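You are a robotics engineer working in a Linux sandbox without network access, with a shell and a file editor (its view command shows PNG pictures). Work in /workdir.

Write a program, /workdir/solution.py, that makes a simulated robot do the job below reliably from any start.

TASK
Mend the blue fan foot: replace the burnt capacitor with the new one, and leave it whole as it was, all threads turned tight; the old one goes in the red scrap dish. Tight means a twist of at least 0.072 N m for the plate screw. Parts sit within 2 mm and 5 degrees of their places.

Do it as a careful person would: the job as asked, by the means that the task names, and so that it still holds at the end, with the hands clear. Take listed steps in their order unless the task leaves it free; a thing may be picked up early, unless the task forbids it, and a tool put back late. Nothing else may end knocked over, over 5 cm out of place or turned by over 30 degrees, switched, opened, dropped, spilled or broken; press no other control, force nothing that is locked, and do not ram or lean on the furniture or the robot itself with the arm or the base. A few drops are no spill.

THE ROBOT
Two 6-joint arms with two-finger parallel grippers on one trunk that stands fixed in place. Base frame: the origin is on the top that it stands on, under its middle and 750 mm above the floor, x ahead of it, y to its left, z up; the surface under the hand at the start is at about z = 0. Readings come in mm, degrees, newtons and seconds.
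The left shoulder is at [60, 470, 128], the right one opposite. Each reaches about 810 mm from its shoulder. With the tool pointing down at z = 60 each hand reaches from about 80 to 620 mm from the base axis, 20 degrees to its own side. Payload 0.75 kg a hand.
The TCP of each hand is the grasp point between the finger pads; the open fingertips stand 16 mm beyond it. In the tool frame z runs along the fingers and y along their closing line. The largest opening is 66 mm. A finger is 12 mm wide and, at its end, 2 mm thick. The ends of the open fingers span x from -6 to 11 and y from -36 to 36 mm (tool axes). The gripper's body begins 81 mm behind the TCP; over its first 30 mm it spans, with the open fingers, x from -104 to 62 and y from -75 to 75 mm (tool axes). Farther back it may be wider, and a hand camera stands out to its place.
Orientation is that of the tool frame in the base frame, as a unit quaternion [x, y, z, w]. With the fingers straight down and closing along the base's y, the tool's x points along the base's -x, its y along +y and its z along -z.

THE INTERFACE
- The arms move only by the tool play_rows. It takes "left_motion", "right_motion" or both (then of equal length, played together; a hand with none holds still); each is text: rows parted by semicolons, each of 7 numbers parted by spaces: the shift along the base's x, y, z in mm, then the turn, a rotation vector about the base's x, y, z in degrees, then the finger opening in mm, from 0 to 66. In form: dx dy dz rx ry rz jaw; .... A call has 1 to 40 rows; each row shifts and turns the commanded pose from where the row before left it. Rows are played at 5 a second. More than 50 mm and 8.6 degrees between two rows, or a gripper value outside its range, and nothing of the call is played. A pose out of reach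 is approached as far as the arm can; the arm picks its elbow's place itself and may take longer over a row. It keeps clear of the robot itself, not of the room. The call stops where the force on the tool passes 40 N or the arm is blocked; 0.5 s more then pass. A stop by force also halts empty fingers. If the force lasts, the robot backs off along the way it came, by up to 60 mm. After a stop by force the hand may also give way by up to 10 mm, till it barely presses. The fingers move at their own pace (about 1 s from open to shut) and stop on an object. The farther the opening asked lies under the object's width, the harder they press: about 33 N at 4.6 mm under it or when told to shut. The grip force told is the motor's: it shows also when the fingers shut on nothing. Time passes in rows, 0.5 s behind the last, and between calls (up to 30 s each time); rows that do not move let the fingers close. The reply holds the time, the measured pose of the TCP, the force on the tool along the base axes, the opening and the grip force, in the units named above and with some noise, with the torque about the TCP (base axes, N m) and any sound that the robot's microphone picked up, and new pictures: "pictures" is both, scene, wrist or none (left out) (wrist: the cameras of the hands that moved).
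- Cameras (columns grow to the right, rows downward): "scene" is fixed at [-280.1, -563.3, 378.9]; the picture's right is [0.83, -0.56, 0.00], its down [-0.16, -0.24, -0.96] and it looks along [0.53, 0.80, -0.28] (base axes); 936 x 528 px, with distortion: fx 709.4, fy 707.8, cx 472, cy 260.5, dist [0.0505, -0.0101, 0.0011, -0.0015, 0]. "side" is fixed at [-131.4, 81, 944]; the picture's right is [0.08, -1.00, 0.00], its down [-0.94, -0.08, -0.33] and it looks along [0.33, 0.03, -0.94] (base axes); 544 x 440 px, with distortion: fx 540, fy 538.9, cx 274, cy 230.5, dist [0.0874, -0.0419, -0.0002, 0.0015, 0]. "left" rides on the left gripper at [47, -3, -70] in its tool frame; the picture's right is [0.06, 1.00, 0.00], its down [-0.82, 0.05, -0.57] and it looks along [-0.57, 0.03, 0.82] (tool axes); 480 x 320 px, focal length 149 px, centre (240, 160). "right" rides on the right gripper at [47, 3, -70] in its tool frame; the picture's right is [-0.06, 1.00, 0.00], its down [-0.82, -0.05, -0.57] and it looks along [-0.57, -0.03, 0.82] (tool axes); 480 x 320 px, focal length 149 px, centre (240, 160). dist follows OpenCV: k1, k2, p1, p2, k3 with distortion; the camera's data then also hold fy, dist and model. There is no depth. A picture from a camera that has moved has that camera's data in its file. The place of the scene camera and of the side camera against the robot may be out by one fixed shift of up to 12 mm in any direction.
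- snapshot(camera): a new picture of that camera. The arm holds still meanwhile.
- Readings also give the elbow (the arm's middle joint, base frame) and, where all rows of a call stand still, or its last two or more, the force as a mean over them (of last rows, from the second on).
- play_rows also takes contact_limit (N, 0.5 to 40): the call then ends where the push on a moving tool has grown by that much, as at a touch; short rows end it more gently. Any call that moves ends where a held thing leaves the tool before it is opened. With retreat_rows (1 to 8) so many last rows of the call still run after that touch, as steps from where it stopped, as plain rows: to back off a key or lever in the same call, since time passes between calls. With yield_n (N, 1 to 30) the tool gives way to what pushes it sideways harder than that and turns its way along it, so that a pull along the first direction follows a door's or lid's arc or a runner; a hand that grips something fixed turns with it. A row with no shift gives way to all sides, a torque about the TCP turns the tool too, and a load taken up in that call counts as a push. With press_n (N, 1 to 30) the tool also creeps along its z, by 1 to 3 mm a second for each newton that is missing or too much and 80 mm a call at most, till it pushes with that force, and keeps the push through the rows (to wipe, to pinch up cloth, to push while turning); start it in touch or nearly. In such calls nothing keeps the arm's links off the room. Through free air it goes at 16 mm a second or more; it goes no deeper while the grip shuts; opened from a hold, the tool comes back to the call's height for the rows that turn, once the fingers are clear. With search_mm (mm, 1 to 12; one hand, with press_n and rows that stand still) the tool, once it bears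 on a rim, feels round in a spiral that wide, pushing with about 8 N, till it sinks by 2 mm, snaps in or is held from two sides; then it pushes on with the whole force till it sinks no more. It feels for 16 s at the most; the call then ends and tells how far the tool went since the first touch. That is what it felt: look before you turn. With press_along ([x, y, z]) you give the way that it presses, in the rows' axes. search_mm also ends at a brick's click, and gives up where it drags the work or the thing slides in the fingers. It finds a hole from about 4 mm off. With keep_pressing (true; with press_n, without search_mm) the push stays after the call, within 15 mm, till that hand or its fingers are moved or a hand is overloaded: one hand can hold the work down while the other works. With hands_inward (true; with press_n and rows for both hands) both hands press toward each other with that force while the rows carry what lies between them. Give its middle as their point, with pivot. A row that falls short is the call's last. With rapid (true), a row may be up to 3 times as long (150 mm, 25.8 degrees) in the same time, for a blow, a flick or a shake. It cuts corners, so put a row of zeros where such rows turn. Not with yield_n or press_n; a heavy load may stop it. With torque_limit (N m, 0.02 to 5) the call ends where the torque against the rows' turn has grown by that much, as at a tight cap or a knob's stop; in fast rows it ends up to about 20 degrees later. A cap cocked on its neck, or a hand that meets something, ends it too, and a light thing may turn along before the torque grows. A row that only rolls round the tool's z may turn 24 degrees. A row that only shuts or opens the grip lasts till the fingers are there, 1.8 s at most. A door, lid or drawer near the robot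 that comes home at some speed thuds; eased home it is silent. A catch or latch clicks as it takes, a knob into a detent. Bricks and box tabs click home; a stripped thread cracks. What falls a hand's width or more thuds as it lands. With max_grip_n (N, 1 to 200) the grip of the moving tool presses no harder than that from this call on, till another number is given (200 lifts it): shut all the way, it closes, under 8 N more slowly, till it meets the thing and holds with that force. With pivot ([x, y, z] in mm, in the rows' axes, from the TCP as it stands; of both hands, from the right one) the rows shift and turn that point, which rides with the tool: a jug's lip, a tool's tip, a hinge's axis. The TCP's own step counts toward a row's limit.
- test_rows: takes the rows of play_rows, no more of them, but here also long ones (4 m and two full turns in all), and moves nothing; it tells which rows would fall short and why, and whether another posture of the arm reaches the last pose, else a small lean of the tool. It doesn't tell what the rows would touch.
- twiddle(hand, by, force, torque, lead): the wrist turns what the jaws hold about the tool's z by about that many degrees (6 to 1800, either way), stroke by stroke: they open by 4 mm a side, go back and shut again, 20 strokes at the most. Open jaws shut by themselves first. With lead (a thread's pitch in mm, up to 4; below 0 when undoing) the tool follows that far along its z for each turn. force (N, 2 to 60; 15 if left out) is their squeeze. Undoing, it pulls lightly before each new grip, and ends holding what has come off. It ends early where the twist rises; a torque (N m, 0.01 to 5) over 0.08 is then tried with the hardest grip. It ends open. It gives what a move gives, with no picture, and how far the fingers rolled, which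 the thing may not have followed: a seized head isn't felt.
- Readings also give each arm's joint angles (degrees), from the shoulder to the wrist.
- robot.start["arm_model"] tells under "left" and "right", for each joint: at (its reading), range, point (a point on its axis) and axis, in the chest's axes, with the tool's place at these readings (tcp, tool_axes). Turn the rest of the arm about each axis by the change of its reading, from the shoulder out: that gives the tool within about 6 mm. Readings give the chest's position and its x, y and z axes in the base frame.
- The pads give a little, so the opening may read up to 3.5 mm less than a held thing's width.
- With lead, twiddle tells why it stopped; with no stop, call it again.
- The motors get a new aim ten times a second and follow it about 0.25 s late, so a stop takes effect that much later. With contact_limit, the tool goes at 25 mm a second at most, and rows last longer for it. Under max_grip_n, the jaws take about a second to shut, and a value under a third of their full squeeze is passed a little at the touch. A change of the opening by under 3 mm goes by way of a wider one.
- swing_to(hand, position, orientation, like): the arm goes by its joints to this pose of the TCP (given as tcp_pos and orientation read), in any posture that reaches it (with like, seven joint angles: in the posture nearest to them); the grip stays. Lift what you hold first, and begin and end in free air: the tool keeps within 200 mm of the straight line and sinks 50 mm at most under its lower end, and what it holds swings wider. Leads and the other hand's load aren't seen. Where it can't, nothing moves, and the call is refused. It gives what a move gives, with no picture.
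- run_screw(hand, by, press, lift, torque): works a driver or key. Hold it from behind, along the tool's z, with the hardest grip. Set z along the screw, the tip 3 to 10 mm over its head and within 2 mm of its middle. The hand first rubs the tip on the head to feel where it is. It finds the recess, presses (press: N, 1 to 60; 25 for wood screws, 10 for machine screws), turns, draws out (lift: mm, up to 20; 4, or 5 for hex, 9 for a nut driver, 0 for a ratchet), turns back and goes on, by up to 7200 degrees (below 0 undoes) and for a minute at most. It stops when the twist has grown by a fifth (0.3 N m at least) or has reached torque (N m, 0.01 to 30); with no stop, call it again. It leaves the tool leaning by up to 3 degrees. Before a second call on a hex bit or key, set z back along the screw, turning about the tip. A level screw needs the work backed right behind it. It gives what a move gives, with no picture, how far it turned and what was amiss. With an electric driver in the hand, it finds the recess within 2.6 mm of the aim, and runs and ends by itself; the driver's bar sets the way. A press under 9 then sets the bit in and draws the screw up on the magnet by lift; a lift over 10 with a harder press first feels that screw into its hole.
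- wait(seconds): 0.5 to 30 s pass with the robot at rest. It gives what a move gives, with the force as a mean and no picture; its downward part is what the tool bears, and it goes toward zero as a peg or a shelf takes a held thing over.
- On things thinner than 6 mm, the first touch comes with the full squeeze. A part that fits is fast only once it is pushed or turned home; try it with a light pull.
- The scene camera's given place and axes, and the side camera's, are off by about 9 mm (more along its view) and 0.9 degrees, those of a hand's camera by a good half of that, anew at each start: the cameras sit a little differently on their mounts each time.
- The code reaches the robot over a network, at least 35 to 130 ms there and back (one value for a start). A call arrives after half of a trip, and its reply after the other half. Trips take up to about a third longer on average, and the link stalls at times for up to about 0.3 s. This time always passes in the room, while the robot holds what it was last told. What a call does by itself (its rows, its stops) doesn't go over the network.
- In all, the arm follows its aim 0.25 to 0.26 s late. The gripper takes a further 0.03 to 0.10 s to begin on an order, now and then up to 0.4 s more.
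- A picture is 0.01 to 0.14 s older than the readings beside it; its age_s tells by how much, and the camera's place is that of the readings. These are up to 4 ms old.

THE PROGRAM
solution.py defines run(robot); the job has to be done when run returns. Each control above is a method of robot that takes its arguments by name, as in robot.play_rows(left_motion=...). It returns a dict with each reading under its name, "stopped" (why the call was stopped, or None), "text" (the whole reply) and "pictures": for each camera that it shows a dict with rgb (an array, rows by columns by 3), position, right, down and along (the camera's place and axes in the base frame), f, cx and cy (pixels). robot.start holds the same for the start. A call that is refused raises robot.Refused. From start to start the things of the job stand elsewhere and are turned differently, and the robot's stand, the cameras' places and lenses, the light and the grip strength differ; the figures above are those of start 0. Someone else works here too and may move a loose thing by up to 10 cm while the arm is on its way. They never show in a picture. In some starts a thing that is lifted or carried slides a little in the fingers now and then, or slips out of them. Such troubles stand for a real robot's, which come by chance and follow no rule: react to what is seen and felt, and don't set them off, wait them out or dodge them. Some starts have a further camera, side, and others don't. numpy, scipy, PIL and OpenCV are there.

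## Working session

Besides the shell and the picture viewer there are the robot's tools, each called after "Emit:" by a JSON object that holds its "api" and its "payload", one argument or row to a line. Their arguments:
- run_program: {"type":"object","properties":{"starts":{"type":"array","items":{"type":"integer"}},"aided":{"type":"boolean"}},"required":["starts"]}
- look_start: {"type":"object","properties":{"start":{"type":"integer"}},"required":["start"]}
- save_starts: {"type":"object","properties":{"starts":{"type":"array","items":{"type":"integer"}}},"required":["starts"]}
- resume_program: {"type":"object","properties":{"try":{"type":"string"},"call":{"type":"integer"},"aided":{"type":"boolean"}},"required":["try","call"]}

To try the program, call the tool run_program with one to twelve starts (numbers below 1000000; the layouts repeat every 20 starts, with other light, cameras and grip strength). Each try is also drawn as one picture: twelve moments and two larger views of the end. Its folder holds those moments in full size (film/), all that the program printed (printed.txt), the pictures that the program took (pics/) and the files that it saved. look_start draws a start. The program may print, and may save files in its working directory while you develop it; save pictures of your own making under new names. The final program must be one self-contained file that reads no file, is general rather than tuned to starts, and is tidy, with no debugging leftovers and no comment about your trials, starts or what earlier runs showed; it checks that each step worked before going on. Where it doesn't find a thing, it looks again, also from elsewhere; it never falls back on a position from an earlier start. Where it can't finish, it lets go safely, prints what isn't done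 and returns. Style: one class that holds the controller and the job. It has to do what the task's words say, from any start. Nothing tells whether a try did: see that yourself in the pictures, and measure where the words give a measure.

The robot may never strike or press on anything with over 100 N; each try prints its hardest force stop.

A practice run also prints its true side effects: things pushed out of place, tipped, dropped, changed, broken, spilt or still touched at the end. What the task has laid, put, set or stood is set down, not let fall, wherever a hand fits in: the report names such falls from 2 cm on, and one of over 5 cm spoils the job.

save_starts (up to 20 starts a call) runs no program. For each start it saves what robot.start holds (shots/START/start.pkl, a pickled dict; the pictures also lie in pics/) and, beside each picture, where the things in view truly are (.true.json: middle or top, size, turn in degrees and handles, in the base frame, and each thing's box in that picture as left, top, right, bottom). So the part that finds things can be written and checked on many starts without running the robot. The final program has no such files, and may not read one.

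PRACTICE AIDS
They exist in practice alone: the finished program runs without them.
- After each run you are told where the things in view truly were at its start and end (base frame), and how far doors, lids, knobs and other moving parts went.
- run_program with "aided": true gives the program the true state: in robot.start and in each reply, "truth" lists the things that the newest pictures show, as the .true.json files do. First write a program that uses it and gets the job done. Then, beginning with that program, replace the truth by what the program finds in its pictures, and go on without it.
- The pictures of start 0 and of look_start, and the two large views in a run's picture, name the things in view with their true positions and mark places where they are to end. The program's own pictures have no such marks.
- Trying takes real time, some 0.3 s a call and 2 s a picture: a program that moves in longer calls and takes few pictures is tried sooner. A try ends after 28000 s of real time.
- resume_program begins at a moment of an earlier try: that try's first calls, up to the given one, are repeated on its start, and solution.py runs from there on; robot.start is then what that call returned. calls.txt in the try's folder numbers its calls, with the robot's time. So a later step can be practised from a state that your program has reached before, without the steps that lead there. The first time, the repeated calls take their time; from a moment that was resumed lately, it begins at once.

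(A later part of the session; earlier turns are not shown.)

```bash
cd /workdir && ls && wc -l src/* && cat mk.sh && cat e.py && cat src/00_head.py
```

```text
__pycache__
core.py
dbg
dev.py
dev2.py
devwrap.py
e.py
exp1.py
exp2.py
exp3.py
exp4.py
exp5.py
lib.py
mk.sh
mont.py
pics
plot.py
py
runs
shots
solution.py
src
start0
tmp
vis.py
  274 src/00_head.py
  236 src/10_arm.py
  166 src/20_sight.py
   94 src/30_setup.py
   42 src/40_screws.py
   57 src/50_plate.py
  144 src/60_capacitor.py
   91 src/70_driver.py
   31 src/80_job.py
    3 src/90_tail.py
 1138 total
#!/bin/bash
# mk.sh [experiment file]: build solution.py
cd /workdir
cat src/*.py > core.py
if [ -n "$1" ]; then cat core.py devwrap.py $1 > solution.py; else cp core.py solution.py; fi
python3 -m py_compile solution.py; date
STEPS='get_ready undo_screws take_plate_off remove_old_capacitor fit_new_capacitor put_plate_back run_screws_in tighten_screws tidy_up'.split()
def main(d):
    d.stage=getattr(d,'stage',0)
    while d.stage<len(STEPS):
        try: getattr(d,STEPS[d.stage])()
        except Exception:
            dbg(traceback.format_exc()[-600:]); d.snap('scene'); d.snap('left'); d.snap('right','plate','capac','fan foot','driver'); return
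        d.stage+=1; d.snap('scene'); dbg('#%d'%d.robot.n,'DONE',STEPS[d.stage-1],d.reply['t'],d.true('plate','capac','blue fan')); d.save()
"""Replace the capacitor in the blue fan foot.

All places are in the work frame: its origin lies on the table under the middle
of the foot, its axes run along the foot's sides. Each hand learns how its joint
readings map to that frame from what its own camera sees of the foot's rim.
Lengths are in mm, angles in degrees.
"""
from itertools import product
from types import SimpleNamespace

import cv2
import numpy as np
from scipy import ndimage
from scipy.spatial.transform import Rotation

# The parts.
MAT_Z, CLEAT_Z, RIM_Z, PLATE_Z = 8.0, 24.0, 52.0, 51.0
OVERHEAD_Z, PARK_Z, FRONT_X = 255.0, 270.0, 175.0
SCREWS = np.array([[55.0, 55, 0], [-55, 55, 0], [55, -55, 0], [-55, -55, 0]])
BOSS_Z, DISH_Z, HEAD_HEIGHT, HEAD_WIDTH = 48.0, 12.0, 3.1, 7.9
STROKE, TWIST, WORK_Y = 190.0, 0.15, -40.0
CAPACITOR, DISH, TRAY = (37.0, 15.0, 25.0), (92.0, 72.0), (240.0, 500.0)
DRIVER_TIP_Z, HOLDER_Z, HANDLE_Z, CAP_Z, DRIVER_YAW = 10.0, 83.0, 148.0, 203.0, 50.0

# The hand: straight edges and the outline of one finger, with y counted from its pad.
TIP, PAD_X = 15.0, 3.3
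FINGER_EDGES = np.array([
    [[17.76, 23.03, -33.42], [7.92, 0.76, 16.3]], [[11.61, 0.1, 14.7], [2.06, -0.07, 14.99]],
    [[-0.95, -0.28, 17.22], [-26.01, 6.75, -52.09]], [[3.65, 6.1, -20.23], [9.66, 6.07, -43.11]],
    [[10.13, 6.37, -44.49], [19.15, 7.59, -54.1]], [[18.65, 7.69, -56.49], [7.48, 7.55, -56.57]]])
FINGER_OUTLINE = np.array([[9, 0, 16], [0, 0, 16], [-31, 7, -66], [-31, 7, -85],
                           [-31, 300, -85], [18, 300, -33], [18, 23, -33]], float)
JOINT_FRICTION = np.array([0.35, 0.55, 0.38, 0.05, 0.08, 0.2])
JOINT_STIFFNESS = 7000.0  # N mm for each degree, at the shoulder and the elbow.
PECKS = np.array([[0, 0, 0], [0, 0, 0], [1.5, 0, 0], [-1.5, 0, 0], [0, 1.5, 0], [0, -1.5, 0]])
STILL = np.zeros(6)
POSE_SCATTER = np.array([0.3, 0.3, 0.3, 0.1, 0.1, 0.1])


def require(condition, trouble):
    if not condition:
        raise RuntimeError(trouble)


def frame(position=(0, 0, 0), turn=(0, 0, 0)):
    """A 4 x 4 pose from a position and a rotation vector."""
    pose = np.eye(4)
    pose[:3, :3] = cv2.Rodrigues(np.radians(np.array(turn, float)))[0]
    pose[:3, 3] = position
    return pose


def upright(position, yaw):
    """The tool pointing down, with its camera looking toward yaw."""
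    return frame(position, (0, 0, yaw)) @ frame(turn=(0, 180, 0))


def raised(pose, height):
    return frame((0, 0, height)) @ pose


def nudge(pose, step):
    """The pose shifted and turned by six numbers given in the outer axes."""
    moved = frame(turn=step[3:6]) @ pose
    moved[:3, 3] = pose[:3, 3] + step[:3]
    return moved


def gap(goal, pose):
    """The step that nudges pose to goal."""
    turn = Rotation.from_matrix(goal[:3, :3] @ pose[:3, :3].T).as_rotvec(degrees=True)
    return np.r_[goal[:3, 3] - pose[:3, 3], turn]


def place(pose, points):
    return np.asarray(points, float) @ pose[:3, :3].T + pose[:3, 3]


def wrap(angle, period=360.0):
    return (angle + period / 2) % period - period / 2


def eased(rows, length):
    """The shares of a way that are done after each row; a fast move gets a soft start and end."""
    count = int(rows) + 1
    shares = np.arange(1.0, count + 1)
    return (np.r_[0.3, shares[:-1], count - 0.4, count - 0.12, count] if length / count > 3 else shares) / count


def square_distance(points, half, radius):
    """How far points lie outside a level square with round corners."""
    local = abs(np.asarray(points)[..., :2]) - (half - radius)
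    return np.linalg.norm(np.maximum(local, 0), axis=-1) + np.minimum(local.max(-1), 0) - radius


def filled(low, high, spacing=12.0):
    """A grid of points that fills a box."""
    axes = [np.linspace(a, b, int((b - a) / spacing) + 2) for a, b in zip(low, high)]
    return np.stack(np.meshgrid(*axes), -1).reshape(-1, 3)


def rounded_square(half, radius, z, step=3.0):
    """Points on a level square with round corners, and their outward normals."""
    flat = half - radius
    side = np.linspace(-flat, flat, int(2 * flat / step))
    arc = np.linspace(0, np.pi / 2, int(radius * np.pi / 2 / step) + 2)[1:-1]
    normals = np.vstack([np.tile([1.0, 0, 0], (len(side), 1)), np.c_[np.cos(arc), np.sin(arc), 0 * arc]])
    points = radius * normals + [flat, 0, z]
    points[:, 1] += np.r_[side, np.full(len(arc), flat)]
    turns = [frame(turn=(0, 0, a)) for a in (0, 90, 180, 270)]
    return np.vstack([place(t, points) for t in turns]), np.vstack([place(t, normals) for t in turns])


def circle(radius, centre, count=24):
    angles = np.arange(count) * 2 * np.pi / count
    return centre + radius * np.c_[np.cos(angles), np.sin(angles), 0 * angles]


def box(size, centre=(0, 0, 0)):
    return centre + (np.mgrid[:2, :2, :2].reshape(3, -1).T - 0.5) * size


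def robust_step(residuals, x, prior):
    """One Gauss-Newton step with Cauchy weights; prior is the information that holds x at zero."""
    r = residuals(x)
    jac = np.array([(residuals(x + 1e-3 * e) - r) / 1e-3 for e in np.eye(len(x))]).T
    dx = np.zeros(len(x))
    for _ in range(8):
        weighted = jac.T / (1 + (r + jac @ dx) ** 2)
        information = weighted @ jac + prior
        dx = -np.linalg.solve(information, weighted @ r + prior @ x)
    return x + dx, r + jac @ dx, information


def project(view, camera, points):
    local = (np.asarray(points, float) - camera[:3, 3]) @ camera[:3, :3]
    return view.centre + view.f * local[..., :2] / np.maximum(local[..., 2:], 1e-3)


def back_project(view, camera, pixels, z):
    flat = (np.asarray(pixels, float) - view.centre) / view.f
    rays = np.concatenate([flat, np.ones(flat.shape[:-1] + (1,))], -1) @ camera[:3, :3].T
    return camera[:3, 3] + rays * (z - camera[2, 3]) / np.minimum(rays[..., 2:], -1e-3)


def sample(image, pixels):
    if image.ndim == 3:
        return np.stack([sample(channel, pixels) for channel in cv2.split(image)], -1)
    return ndimage.map_coordinates(image, [pixels[..., 1], pixels[..., 0]], order=1, mode="nearest")


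def edge_pixels(view, camera, points, tangents):
    """Where points of an edge fall in the picture, and the edge's unit normals there."""
    pixels = project(view, camera, points)
    along = project(view, camera, points + 0.1 * tangents) - pixels
    along /= np.linalg.norm(along, axis=1, keepdims=True) + 1e-12
    return pixels, np.c_[along[:, 1], -along[:, 0]]


def find_edges(image, pixels, normals, reach):
    """The steepest rise, or change of colour, within reach along each normal: its place and its slope."""
    steps = np.arange(-reach - 1, reach + 1.01, 0.25)
    line = pixels[:, None] + steps[:, None] * normals[:, None]
    aside = np.c_[-normals[:, 1], normals[:, 0]][:, None]
    profile = sum(sample(image, line + k * aside) for k in (-1, 0, 1)) / 3
    slope = 4 * ndimage.gaussian_filter1d(profile, 2.5, axis=1, order=1, mode="nearest")
    if image.ndim == 3:
        slope = np.sqrt(slope.mean(2) ** 2 + 6 * slope.var(2))
    row = np.arange(len(pixels))
    at = np.argmax((slope * np.exp(-0.5 * (steps / reach) ** 2))[:, 4:-4], axis=1) + 4
    for _ in range(3):
        at = at + (slope[row, at + 1] > slope[row, at]) - 1 * (slope[row, at - 1] > slope[row, at])
    before, peak, after = slope[row, at - 1], slope[row, at], slope[row, at + 1]
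    offset = steps[at] + 0.125 * np.clip((before - after) / np.minimum(before - 2 * peak + after, -1e-9), -2, 2)
    return pixels + offset[:, None] * normals, np.where(abs(offset) < reach, peak, 0)


def grid(half, cell):
    """A level square of points round the origin."""
    steps = np.arange(-round(half / cell), round(half / cell) + 1) * cell
    return np.stack(np.meshgrid(steps, steps, 0.0, indexing="ij"), -1)[:, :, 0]


def top_view(view, image, places):
    """What the image shows at a grid of places."""
    return cv2.remap(image, np.float32(project(view, view.camera, places)), None, cv2.INTER_LINEAR)


def cover(view, points):
    """The pixels that a convex body hides."""
    hull = cv2.convexHull(np.int32(np.clip(project(view, view.camera, points), -3000, 3000)))
    return cv2.fillConvexPoly(np.zeros(view.light.shape, np.float32), hull, 1)


def find_ring(view, near, reach, bore, radius):
    """The best place within reach for a bright level ring round a dark hole, and how well it matches."""
    half = int(2 * radius + 7)
    out = np.hypot(*np.mgrid[-half:half + 1, -half:half + 1] * 0.5)
    hole, ring, outside = out < bore - 0.4, (out > bore + 0.7) & (out < radius - 0.5), abs(out - radius - 2.2) < 1
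    kernel = np.float32(ring / ring.sum() - 0.6 * hole / hole.sum() - 0.4 * outside / outside.sum())
    places = grid(reach + half / 2, 0.5) + near
    match = cv2.matchTemplate(top_view(view, view.light, places), kernel, cv2.TM_CCOEFF_NORMED)
    _, score, _, (j, i) = cv2.minMaxLoc(match)
    return places[i + half, j + half], score


def patches(view, mask, z):
    """The mask's patches, taken to lie at height z: for each its pose, with x the long way, and its two sizes."""
    found = []
    for contour in cv2.findContours(np.uint8(mask * view.free), cv2.RETR_EXTERNAL, cv2.CHAIN_APPROX_NONE)[0]:
        if len(contour) > 12 and sample(cv2.erode(view.free, None), contour).min() > 0:
            outline = back_project(view, view.camera, contour, z)[..., :2]
            centre, sizes, yaw = cv2.minAreaRect(np.float32(outline))
            found.append((frame((*centre, z), (0, 0, yaw + 90 * (sizes[1] > sizes[0]))), max(sizes), min(sizes)))
    return found


def silhouette(view, pose, parts):
    """Points and tangents along the outlines of a body's convex parts, in the body's frame."""
    points, tangents = [], []
    for part in parts:
        pixels = np.clip(project(view, view.camera, place(pose, part)), -2000, 2000)
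        hull = cv2.convexHull(pixels.astype(np.float32), returnPoints=False)[:, 0]
        for i, j in zip(hull, np.roll(hull, -1)):
            count = min(int(np.linalg.norm(pixels[j] - pixels[i]) / 2.5) + 1, 30)
            points.append(part[i] + (np.arange(count)[:, None] + 0.5) / count * (part[j] - part[i]))
            tangents += [(part[j] - part[i]) / np.linalg.norm(part[j] - part[i])] * count
    return np.vstack(points), np.array(tangents)


def fit_body(view, image, pose, parts, spread, reaches=(6, 4, 2.5, 1.5)):
    """Fit a body's pose to its outline; gives the pose and the share of the visible outline that agrees."""
    x = np.zeros(6)
    for reach in reaches:
        guess = pose @ frame(x[:3], x[3:])
        points, tangents = silhouette(view, guess, parts)
        pixels, normals = edge_pixels(view, view.camera, place(guess, points), tangents @ guess[:3, :3].T)
        found, slope = find_edges(image, pixels, normals, reach)
        visible = sample(view.free, pixels) > 0.99
        weight = visible * (slope > 2) * np.clip(slope / 10, 0.3, 1) * 4 / reach

        def misses(step):
            moved = place(pose @ frame(step[:3], step[3:]), points)
            return ((project(view, view.camera, moved) - found) * normals).sum(1)
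        x = robust_step(lambda step: misses(step) * weight, x, np.diag(np.array(spread, float) ** -2))[0]
    return pose @ frame(x[:3], x[3:]), np.sum((abs(misses(x)) < 0.9) & (weight > 0)) / max(visible.sum(), 12)


# The plate as convex parts, counted from the middle of its top: the slab, the rib and the screw heads.
SCREW_HEAD = np.vstack([circle(4, (0, 0, 0.6)), circle(4, (0, 0, 2.8)), circle(3.4, (0, 0, 3.7))])
PLATE = [np.vstack([rounded_square(74.3, 24.3, z, 8)[0] for z in (0, -3)]), box((14, 61, 10), (0, 0, 5)),
         *(SCREW_HEAD + screw for screw in SCREWS)]
BLOCK, SOCKET = [box(CAPACITOR)], frame((0, 0, 31.5), (0, 0, 90))
FOOT = np.vstack([rounded_square(80, 30, z, 10)[0] for z in (MAT_Z, RIM_Z)])
SEAT, RIB_GRIP = frame((0, 0, PLATE_Z)), upright((0, 0, 18), -90) @ frame((-PAD_X, 0, 0))
# The room that the hand takes up: rail, camera, bracket and wrist; and one finger.
HAND = np.vstack([filled((-42, -75, -108), (16, 75, -81)), filled((16, -16, -95), (62, 16, -65)),
                  filled((-104, -24, -152), (-20, 24, -98)), filled((-30, -32, -235), (30, 32, -108), 25)])
FINGER = np.vstack([np.linspace(*ends, 10) for ends in (
    ((8, 2, 15), (18, 24, -33)), ((-2, 2, 15), (-31, 7, -66)), ((-2, 2, 15), (-20, 38, -66)))])


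class FanFootRepair:
    """The controller of both arms, and the job."""

    def __init__(self, robot):
        self.robot = robot
        self.reply = robot.start
        self.right = self.make_arm("right", -1)
        self.left = self.make_arm("left", 1)
        self.holder = None  # The mouth of the screwdriver's holder.
        self.dish = None
        self.plate = None  # Its pose while it is off the foot.
```

```bash
cd /workdir && cat src/10_arm.py src/20_sight.py
```

```text
    # ------------------------------------------------------------------ the arms

    def make_arm(self, name, side):
        model = self.robot.start["arm_model"][name]
        chest = np.array(self.robot.start["chest position"], float)
        axes = np.array(model["axis"], float)
        real = np.linalg.norm(axes, axis=1) > 0.5
        tool, mount = frame(chest + model["tcp"]), frame((47.2, -2.8 * side, -70.9))
        tool[:3, :3] = Rotation.from_matrix(np.array(model["tool_axes"]).T).as_matrix()
        mount[:3, :3] = Rotation.from_euler("ZXZ", [-90 - 3.45 * side, 35.1, 180], degrees=True).as_matrix()
        arm = SimpleNamespace(
            name=name, side=side, real=real, tool=tool, mount=mount,
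            axes=axes[real] / np.linalg.norm(axes[real], axis=1, keepdims=True),
            points=np.array(model["point"])[real] + chest, rest=np.array(model["at"])[real],
            limits=np.array(model["range"])[real], jaw=66.0, load=None,
            # What to add to the six joint readings, and then to the position, to reach the work frame.
            offsets=np.zeros(9), doubt=np.diag([4, 0.4, 0.4, 3, 3, 4, 60, 60, 2.0]) ** 2,
            # How far each joint's command must lie from its angle to bear the arm's weight.
            lead=np.array([0, -0.9, -0.5, 0, 0, 0]), slack=np.zeros(6))
        self.read(arm)
        arm.command = self.forward(arm, arm.joints)[0]
        return arm

    @staticmethod
    def forward(arm, joints):
        """The tool's pose at these joint angles, and how it changes with each of them."""
        pose, axes, points = np.eye(4), [], []
        for axis, point, angle in zip(arm.axes, arm.points, joints - arm.rest):
            axes.append(pose[:3, :3] @ axis)
            points.append(place(pose, point))
            link = frame(turn=axis * angle)
            link[:3, 3] = point - link[:3, :3] @ point
            pose = pose @ link
        pose = pose @ arm.tool
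        return pose, np.c_[np.radians(np.cross(axes, pose[:3, 3] - points)), axes].T

    def inverse(self, arm, goal, joints):
        """The joint angles for a pose, found from nearby ones; None if it is out of reach."""
        for _ in range(30):
            pose, jac = self.forward(arm, joints)
            miss = gap(goal, pose)
            if np.abs(miss).max() < 0.004:
                joints = wrap(joints)
                within = (joints > arm.limits[:, 0] + 1) & (joints < arm.limits[:, 1] - 1)
                return joints if within.all() else None
            step = np.linalg.solve(jac.T @ jac + 1e-4 * np.eye(6), jac.T @ miss)
            joints = joints + step * min(1.0, 15 / np.abs(step).max())
        return None

    def read(self, arm):
        """Take over the last reply; the tool's pose refines the rounded joint readings."""
        joints = np.array(self.reply[arm.name + "_joint angles"], float)[arm.real]
        told = frame(self.reply[arm.name + "_tcp_pos"])
        told[:3, :3] = Rotation.from_quat(self.reply[arm.name + "_orientation"]).as_matrix()
        pose, jac = self.forward(arm, joints)
        arm.joints = joints + np.linalg.solve(jac.T @ jac + 2 * np.eye(6), jac.T @ gap(told, pose))
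        arm.opening = self.reply[arm.name + "_opening"]
        arm.force = np.array(self.reply[arm.name + "_force"], float)
        arm.moment = np.array(self.reply[arm.name + "_moment"], float)

    def pose(self, arm, joints=None):
        """Where the tool is in the work frame, now or at these joint readings."""
        joints = arm.joints if joints is None else joints
        return frame(arm.offsets[6:]) @ self.forward(arm, joints + arm.offsets[:6])[0]

    def joints_for(self, arm, goal, near=None):
        """The joint readings at which the tool has this pose in the work frame, or None."""
        near = arm.joints if near is None else near
        joints = self.inverse(arm, frame(-arm.offsets[6:]) @ goal, near + arm.offsets[:6])
        return None if joints is None else joints - arm.offsets[:6]

    def take(self, reply):
        self.reply = reply
        self.read(self.left)
        self.read(self.right)
        return not reply["stopped"]

    def swing(self, arm, joints):
        """Go to these joint angles. Unlike rows, this leaves the command known."""
        arm.command, like = self.forward(arm, joints + arm.lead)[0], np.zeros(len(arm.real))
        like[arm.real] = joints
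        return self.take(self.robot.swing_to(
            hand=arm.name, position=arm.command[:3, 3].tolist(), like=like.tolist(),
            orientation=Rotation.from_matrix(arm.command[:3, :3]).as_quat().tolist()))

    def play(self, arm, rows, **options):
        """Play rows of (step, opening) and keep track of the command; False if the robot stopped."""
        arm.slack = np.zeros(6)
        for first in range(0, len(rows), 40):
            batch = rows[first:first + 40]
            text = "; ".join(" ".join(f"{v:.4f}" for v in (*step, jaw)) for step, jaw in batch)
            for step, arm.jaw in batch:
                arm.command = nudge(arm.command, step)
            if not self.take(self.robot.play_rows(**{arm.name + "_motion": text}, **options)):
                arm.command = self.forward(arm, arm.joints + arm.lead)[0]
                reason = self.reply["stopped"]
                require(options or "left the tool" in reason, f"the {arm.name} arm was stopped: {reason}")
                return False
        return True

    def rows_through(self, arm, commands, jaw):
        """Rows that lead the command through these sets of joint angles."""
        rows, last = [], arm.command
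        for joints in commands:
            pose = self.forward(arm, joints)[0]
            step = gap(pose, last)
            parts = int(max(np.linalg.norm(step[:3]) / 48, np.linalg.norm(step[3:]) / 8.4)) + 1
            rows += [(step / parts, jaw)] * parts
            last = pose
        return rows

    def follow(self, arm, path, jaw, learn=True):
        """Go through joint readings. Each command leads by the joint's friction, and drops that lead at the end."""
        signs, commands = np.zeros(6), []
        for last, joints in zip([arm.joints, *path], path):
            signs = np.where(abs(joints - last) > 0.04 / len(path), np.sign(joints - last), signs)
            commands.append(joints + arm.lead + signs * JOINT_FRICTION)
        commands += [commands[-1], path[-1] + arm.lead]
        if not self.play(arm, self.rows_through(arm, commands, arm.jaw if jaw is None else jaw)):
            return False
        if learn:
            arm.lead[:3] += 0.5 * np.clip(path[-1] - arm.joints, -0.6, 0.6)[:3]
        return True

    def move(self, arm, goal, speed=30.0, jaw=None, learn=True):
        """Go straight to a pose; speed is in mm a row."""
        start, path = self.pose(arm), [arm.joints]
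        way = gap(goal, start)
        for share in eased(max(np.linalg.norm(way[:3]) / speed, np.linalg.norm(way[3:]) / 7), np.abs(way).max()):
            path.append(self.joints_for(arm, nudge(start, share * way), path[-1]))
            require(path[-1] is not None, f"a pose is out of the {arm.name} arm's reach")
        return self.follow(arm, path[1:], jaw, learn)

    def travel(self, arm, goal, jaw=None):
        """Go to a pose by the joints; over the top of everything where the direct way isn't clear."""
        def direct(pose):
            end = self.joints_for(arm, pose)
            require(end is not None, f"a pose is out of the {arm.name} arm's reach")
            way = np.linalg.norm(gap(pose, self.pose(arm))[:3])
            return [arm.joints + share * (end - arm.joints)
                    for share in eased(max(way / 35, np.abs(end - arm.joints).max() / 7), 99)]
        jaw = arm.jaw if jaw is None else jaw
        room = [self.clearance(arm, joints, max(jaw, arm.opening)) for joints in [arm.joints, *direct(goal)]]
        if min(room) > min(12, room[0] - 2, room[-1] - 2):
            return self.follow(arm, direct(goal), jaw)
        return (self.move(arm, self.overhead(arm, self.pose(arm)))
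                and self.follow(arm, direct(self.overhead(arm, goal)), jaw) and self.move(arm, goal))

    def overhead(self, arm, pose, height=OVERHEAD_Z):
        """The pose lifted over everything, and drawn in as far as that needs."""
        lifted = raised(pose, max(height - pose[2, 3], 0))
        inward = (arm.points[1] + arm.offsets[6:] - pose[:3, 3]) * [0.03, 0.03, 0]
        for _ in range(10):
            joints = self.joints_for(arm, lifted)
            if joints is not None and joints[2] > 20:
                break
            lifted = frame(inward) @ lifted
        return lifted

    def clearance(self, arm, joints, jaw):
        """How far the hand and forearm are from the foot, the screwdriver and the leaflet's side of the table."""
        tool = self.pose(arm, joints)
        fingers = FINGER + [0, jaw / 2, 0]
        points = place(tool, np.vstack([HAND, fingers, fingers * [1, -1, 1]]))
        x, y, z = points.T
        out = square_distance(points, 80, 30)
        room = [np.maximum(abs(out + 2.5) - 2.5, z - RIM_Z), 0.8 * (FRONT_X + 0.7 * z - x),
                np.max([abs(out - 8) - 8, np.minimum(abs(x), abs(y)) - 31, z - CLEAT_Z], axis=0)]
        if self.holder is not None:
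            upper = self.pose(arm, np.r_[joints[:3], arm.rest[3:] - arm.offsets[3:6]]) @ np.linalg.inv(arm.tool)
            for body, radius in ((points, 20), (np.linspace(*place(upper, arm.points[[2, 4]]), 20), 55)):
                room.append(np.hypot(np.hypot(*(body - self.holder)[:, :2].T), np.maximum(body[:, 2] - 198, 0)) - radius)
        return min(part.min() for part in room)

    def settle(self, arm, goal, within=0.8, tries=10, **options):
        """Move, and correct until the readings agree with the goal; False if they never do."""
        for _ in range(tries):
            if not self.move(arm, goal, **options):
                return False
            if np.linalg.norm(gap(goal, self.pose(arm))[:3]) < within:
                return True
        return False

    def shift(self, arm, step, rests=1):
        """One shift of the command without a turn, which keeps the wrist steady."""
        return self.play(arm, [(np.r_[step, 0, 0, 0], arm.jaw)] + [(STILL, arm.jaw)] * rests)

    def creep(self, arm, point, stride, rests=1):
        """One short step toward a point, allowing for the joints that stick."""
        wanted = np.clip((point - self.pose(arm)[:3, 3]) * [0.7, 0.7, 1], [-2, -2, -stride], [2, 2, stride])
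        jac, before, slack = self.forward(arm, arm.joints)[1], arm.joints, arm.slack
        rates, step = np.linalg.inv(jac)[:, :3], np.zeros(3)
        for _ in range(60):
            pull = slack + rates @ step
            step += 0.3 * (wanted - jac[:3] @ (pull - np.clip(pull, -JOINT_FRICTION, JOINT_FRICTION)) - 0.06 * step)
        self.shift(arm, step, rests)
        moved = arm.joints - before
        slack = np.where(abs(moved) > 0.08, np.sign(moved), slack + rates @ step - moved)
        arm.slack = np.clip(slack, -JOINT_FRICTION, JOINT_FRICTION)

    def steer(self, arm, point, stride=2.5):
        """Creep straight up or down to a point; False if something is in the way."""
        way = point[2] - self.pose(arm)[2, 3]
        for _ in range(int(abs(way) / stride) + 4):
            self.creep(arm, point, stride)
            if (point[2] - self.pose(arm)[2, 3]) * np.sign(way) < 0.6:
                return True
            if arm.force[2] * np.sign(way) < -12:
                break
        return False

    def stiffness(self, arm):
        """How many newtons the tool presses for each mm that its command lies too low."""
        return 3.4e5 / np.sum((arm.command[:2, 3] - arm.points[1, :2]) ** 2)

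    def touch_down(self, arm, point, press=4.0):
        """Creep down toward a point till the tool bears on something; gives the push, or 0 if there was none."""
        self.set_jaw(arm, arm.jaw)
        forces = [arm.force[2]]
        while len(forces) < 30 and self.pose(arm)[2, 3] > point[2] + 0.6:
            self.creep(arm, point, np.clip(3 / self.stiffness(arm), 0.6, 2), rests=2)
            push = arm.force[2] - np.median(forces[:3])
            if push > press:
                return push
            forces.append(arm.force[2])
        return 0.0

    def press(self, arm, force):
        """Lean the shoulder and the elbow so that the tool presses straight down with that much more force."""
        lean = -np.degrees(self.forward(arm, arm.joints)[1][2]) * [0, 1, 1, 0, 0, 0] * force / JOINT_STIFFNESS
        command = self.inverse(arm, arm.command, arm.joints)
        return self.play(arm, self.rows_through(arm, [command + share * lean for share in (0.4, 0.8, 1, 1, 1)], arm.jaw))

    def set_jaw(self, arm, jaw, **options):
        return self.play(arm, [(STILL, jaw)] * 2, **options)

    # ------------------------------------------------------------------ sight

    def picture(self, arm):
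        """A picture of the hand's camera, with the fingers masked and the colours balanced."""
        shot = self.robot.snapshot(camera=arm.name)["pictures"][arm.name]
        rgb = shot["rgb"].astype(np.float32)
        view = SimpleNamespace(f=shot["f"], centre=np.array([shot["cx"], shot["cy"]]) - 0.5, opening=arm.opening,
                               light=rgb @ np.float32([0.299, 0.587, 0.114]), camera=self.pose(arm) @ arm.mount)
        fingers = np.zeros(view.light.shape, np.uint8)
        for side in (-1, 1):
            outline = project(view, arm.mount, (FINGER_OUTLINE + [0, arm.opening / 2, 0]) * [1, side, 1])
            cv2.fillPoly(fingers, [np.round(outline).astype(np.int32)], 1)
        view.free = np.pad(1 - cv2.dilate(fingers, np.ones((5, 5)))[3:-3, 3:-3], 3).astype(np.float32)
        core = cv2.erode(fingers, np.ones((9, 9))) > 0
        black = rgb[core & (view.light <= np.percentile(view.light[core], 70))].mean(0)
        colours = cv2.blur(rgb, (3, 3))[(view.free > 0) & (rgb.max(2) < 248)]
        ranked = colours[np.argsort(colours.sum(1))]
        white = np.median(ranked[int(0.8 * len(ranked)):int(0.97 * len(ranked))], axis=0)
        view.colour = cv2.GaussianBlur(np.maximum((rgb - black) / np.maximum(white - black, 10) * 125 + 25, 0),
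                                       (0, 0), 0.7)
        red, green, blue = cv2.split(view.colour)
        view.red = (red - green - abs(green - blue)) / (red + green + blue + 60)
        view.blue = np.clip(((blue - red) / (blue + red + 80) - 0.09) / 0.08, 0, 1) * view.free
        return view

    @staticmethod
    def finger_edges(opening):
        points, tangents = [], []
        counts = (20, 4, 30, 8, 10, 8) if opening > 40 else (20, 4, 30)
        for side in (-1, 1):
            for (first, last), count in zip(FINGER_EDGES, counts):
                margin = 0.25 if count == 4 else 0.1
                shares = np.linspace(margin, 1 - margin, count)[:, None]
                points.append((first + shares * (last - first) + [0, opening / 2, 0]) * [1, side, 1])
                tangents += [-side * (last - first) * [1, side, 1] / np.linalg.norm(last - first)] * count
        return np.vstack(points), np.array(tangents)

    def fit_mount(self, arm, views):
        """How the camera sits on the hand, from the edges of the fingers; and the share of edges that agree."""
        grid = np.arange(-21, 21.1, 1.5)
        shifts = np.stack(np.meshgrid(grid, grid, grid), -1).reshape(-1, 3)
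        shifts = shifts[np.linalg.norm(shifts @ arm.mount[:3, :3] / [3, 3, 6], axis=1) < 4.5]
        edges, score = [(view, *self.finger_edges(view.opening)) for view in views], 0
        for view, points, tangents in edges:
            normals = 3 * edge_pixels(view, arm.mount, points, tangents)[1]
            pixels, image = project(view, arm.mount, points - shifts[:, None]), np.log(view.light + 15)
            score = score + np.clip(sample(image, pixels + normals) - sample(image, pixels - normals), -0.5, 0.5).sum(1)
        x = np.r_[shifts[np.argmax(score)], 0, 0, 0]
        for reach in (6, 4, 3, 2, 2):
            seen = []
            for view, points, tangents in edges:
                pixels, normals = edge_pixels(view, nudge(arm.mount, x), points, tangents)
                found, slope = find_edges(view.light, pixels, normals, reach)
                seen.append(np.c_[points, found, normals][slope > 4])
            points, found, normals = np.split(np.vstack(seen), [3, 5], axis=1)
            x, misses, _ = robust_step(
                lambda s: ((project(views[0], nudge(arm.mount, s), points) - found) * normals).sum(1) * 6 / reach,
                x, np.diag(np.array([4, 4, 6, 0.2, 0.2, 0.2]) ** -2.0))
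        return nudge(arm.mount, x), np.sum(abs(misses) < 1.5) / sum(len(e[1]) for e in edges)

    @staticmethod
    def find_foot(view):
        """Search a whole picture for the blue rim; gives the camera's rough pose in the work frame."""
        cell, half = 3.0, 34
        x, y = np.mgrid[-half:half + 1, -half:half + 1] * cell
        kernels = {}
        for yaw in range(-16, 17, 4):
            local = abs(place(frame(turn=(0, 0, -yaw)), np.stack([x, y, 0 * x], -1))[..., :2]) - 50
            depth = np.linalg.norm(np.maximum(local, 0), axis=2) + np.minimum(local.max(2), 0) - 27.5
            ring, inside, outside = np.exp(-0.5 * (depth / 3) ** 2), abs(depth + 16) < 8, abs(depth - 18) < 7
            kernels[yaw] = np.float32(ring / ring.sum() - 0.5 * inside / inside.sum() - 0.5 * outside / outside.sum())
        x, y = np.mgrid[-30:420:cell, -330:380:cell]
        table, best = np.stack([x, y, np.full(x.shape, RIM_Z)], -1), (-np.inf, None)
        for rise, roll, pitch in np.mgrid[-10:11:10, -9:10:3, -9:10:3].reshape(3, -1).T:
            camera = nudge(view.camera, np.array([0, 0, rise, roll, pitch, 0.0]))
            pixels = project(view, camera, table).astype(np.float32)
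            plan = cv2.remap(view.blue, pixels[..., 0], pixels[..., 1], cv2.INTER_LINEAR)
            for yaw, kernel in kernels.items():
                _, score, _, (j, i) = cv2.minMaxLoc(cv2.matchTemplate(plan, kernel, cv2.TM_CCORR))
                if score > best[0]:
                    foot = frame(table[i + half, j + half] * [1, 1, 0], (0, 0, yaw))
                    best = score, np.linalg.inv(foot) @ camera
        return best[1]

    @staticmethod
    def fit_rim(view, camera, prior):
        """Fit the camera's pose to the rim. Gives the step to it, its information and the share of edges that agree."""
        outer, outward = rounded_square(80, 30, RIM_Z)
        tangents, middle, x = np.cross([0, 0, 1], outward), outer - 2.5 * outward, np.zeros(6)
        for reach in (14, 8, 4):
            guess, steps = nudge(camera, x), np.arange(-reach - 5, reach + 5.1, 0.5)
            blue = sample(view.blue, project(view, guess, middle[:, None] + steps[:, None] * outward[:, None]))
            ridge = (blue[:, 8:-12] + blue[:, 12:-8] - blue[:, :-20] - blue[:, 20:]) / 2
            found, normals = edge_pixels(view, guess, middle + steps[10 + ridge.argmax(1), None] * outward, tangents)
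            good = (ridge.max(1) > 0.25) & (sample(view.free, found) > 0.99)
            x = robust_step(lambda s: ((project(view, nudge(camera, s), middle) - found) * normals).sum(1)[good]
                            * 4 / reach, x, prior)[0]
        points, off_rim = np.vstack([outer, outer - 5 * outward]), np.vstack([outward, -outward])
        tangents, is_outer = np.vstack([tangents, tangents]), np.arange(len(points)) < len(outer)
        for reach in (2.5, 1.5, 1.5):
            guess = nudge(camera, x)
            pixels, normals = edge_pixels(view, guess, points, tangents)
            width = ((project(view, guess, points - 2.5 * off_rim) - pixels) * normals).sum(1, keepdims=True)
            normals *= np.sign(width)
            width = np.minimum(abs(width), 2.5)
            darker = sample(view.light, pixels + width * normals) < sample(view.light, pixels - 1.5 * normals)
            normals[darker & is_outer] *= -1
            found, slope = find_edges(view.light, pixels, normals, reach)
            visible = sample(view.free, pixels) > 0.99
            good = visible & (slope > 3)
            weight = (np.clip(slope / 15, 0.3, 1) * np.clip(width[:, 0] / 2, 0.3, 1))[good] * 5 / reach
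            x, misses, information = robust_step(
                lambda s: ((project(view, nudge(camera, s), points) - found) * normals).sum(1)[good] * weight, x, prior)
        return x, information, np.sum(abs(misses / weight) < 0.75) / max(visible.sum(), 120)

    @staticmethod
    def fit_bosses(view, camera, prior):
        """Like fit_rim, for the open foot: by the four screw bosses and the rim's outer edge."""
        bosses, spots, x = [], [], np.zeros(6)
        for boss in SCREWS + [0, 0, BOSS_Z]:
            spot, score = find_ring(view, boss, 8, 2.6, 6.8)
            if score > 0.4 and sample(view.free, project(view, camera, circle(6, spot))).min() > 0.5:
                bosses.append(boss)
                spots.append(project(view, camera, spot))
        if len(bosses) < 2:
            return x, prior, 0.0
        x = robust_step(lambda s: (project(view, nudge(camera, s), bosses) - spots).ravel() / 2, x, prior / 4)[0]
        points, outward = rounded_square(80, 30, RIM_Z)
        points = np.vstack([points] + [circle(size, boss, 12) for boss in bosses for size in (2.6, 6.8)])
        tangents = np.cross([0, 0, 1], np.vstack([outward] + [circle(1, 0, 12)] * 2 * len(bosses)))
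        for reach in (2.5, 1.5, 1.5):
            pixels, normals = edge_pixels(view, nudge(camera, x), points, tangents)
            found, slope = find_edges(view.colour, pixels, normals, reach)
            visible = sample(view.free, pixels) > 0.99
            good = visible & (slope > 3)
            weight = np.clip(slope / 15, 0.3, 1)[good] * 5 / reach
            x, misses, information = robust_step(
                lambda s: ((project(view, nudge(camera, s), points) - found) * normals).sum(1)[good] * weight, x, prior)
        return x, information, np.sum(abs(misses / weight) < 0.75) / max(visible.sum(), 120)

    def unsettle(self, shift=1.0, turn=0.6):
        """Note that the foot may have shifted and turned by about this much."""
        for arm in (self.left, self.right):
            swivel = np.zeros(9)
            swivel[0], swivel[6:] = 1, np.radians(np.cross(arm.axes[0], arm.points[0] + arm.offsets[6:]))
            arm.doubt += turn ** 2 * np.outer(swivel, swivel) + np.diag([0] * 6 + [shift, shift, 0]) ** 2

    def look(self, arm):
        """Take a picture and correct the arm's offsets by the foot in it; view.agreed tells how well it fitted."""
        view = self.picture(arm)
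        tool = self.pose(arm)
        arm.doubt += np.diag([0.02, 0.01, 0.01, 0.02, 0.02, 0.05, 0.3, 0.3, 0.05]) ** 2
        lever = np.eye(6)
        lever[:3, 3:] = np.radians(np.cross(np.eye(3), view.camera[:3, 3] - tool[:3, 3])).T
        slopes = lever @ np.c_[self.forward(arm, arm.joints + arm.offsets[:6])[1], np.eye(6)[:, :3]]
        expected = slopes @ arm.doubt @ slopes.T + np.diag(POSE_SCATTER ** 2)
        fit = self.fit_rim if self.plate is None else self.fit_bosses
        step, information, view.agreed = fit(view, view.camera, np.linalg.inv(expected + np.eye(6)))
        view.surprise = np.linalg.solve(lever, step)
        if view.agreed > 0.6:
            gain = arm.doubt @ slopes.T @ np.linalg.inv(expected + 6 * np.linalg.inv(information))
            arm.offsets += gain @ step
            arm.doubt -= gain @ slopes @ arm.doubt
            view.camera = self.pose(arm) @ arm.mount
        return view
```

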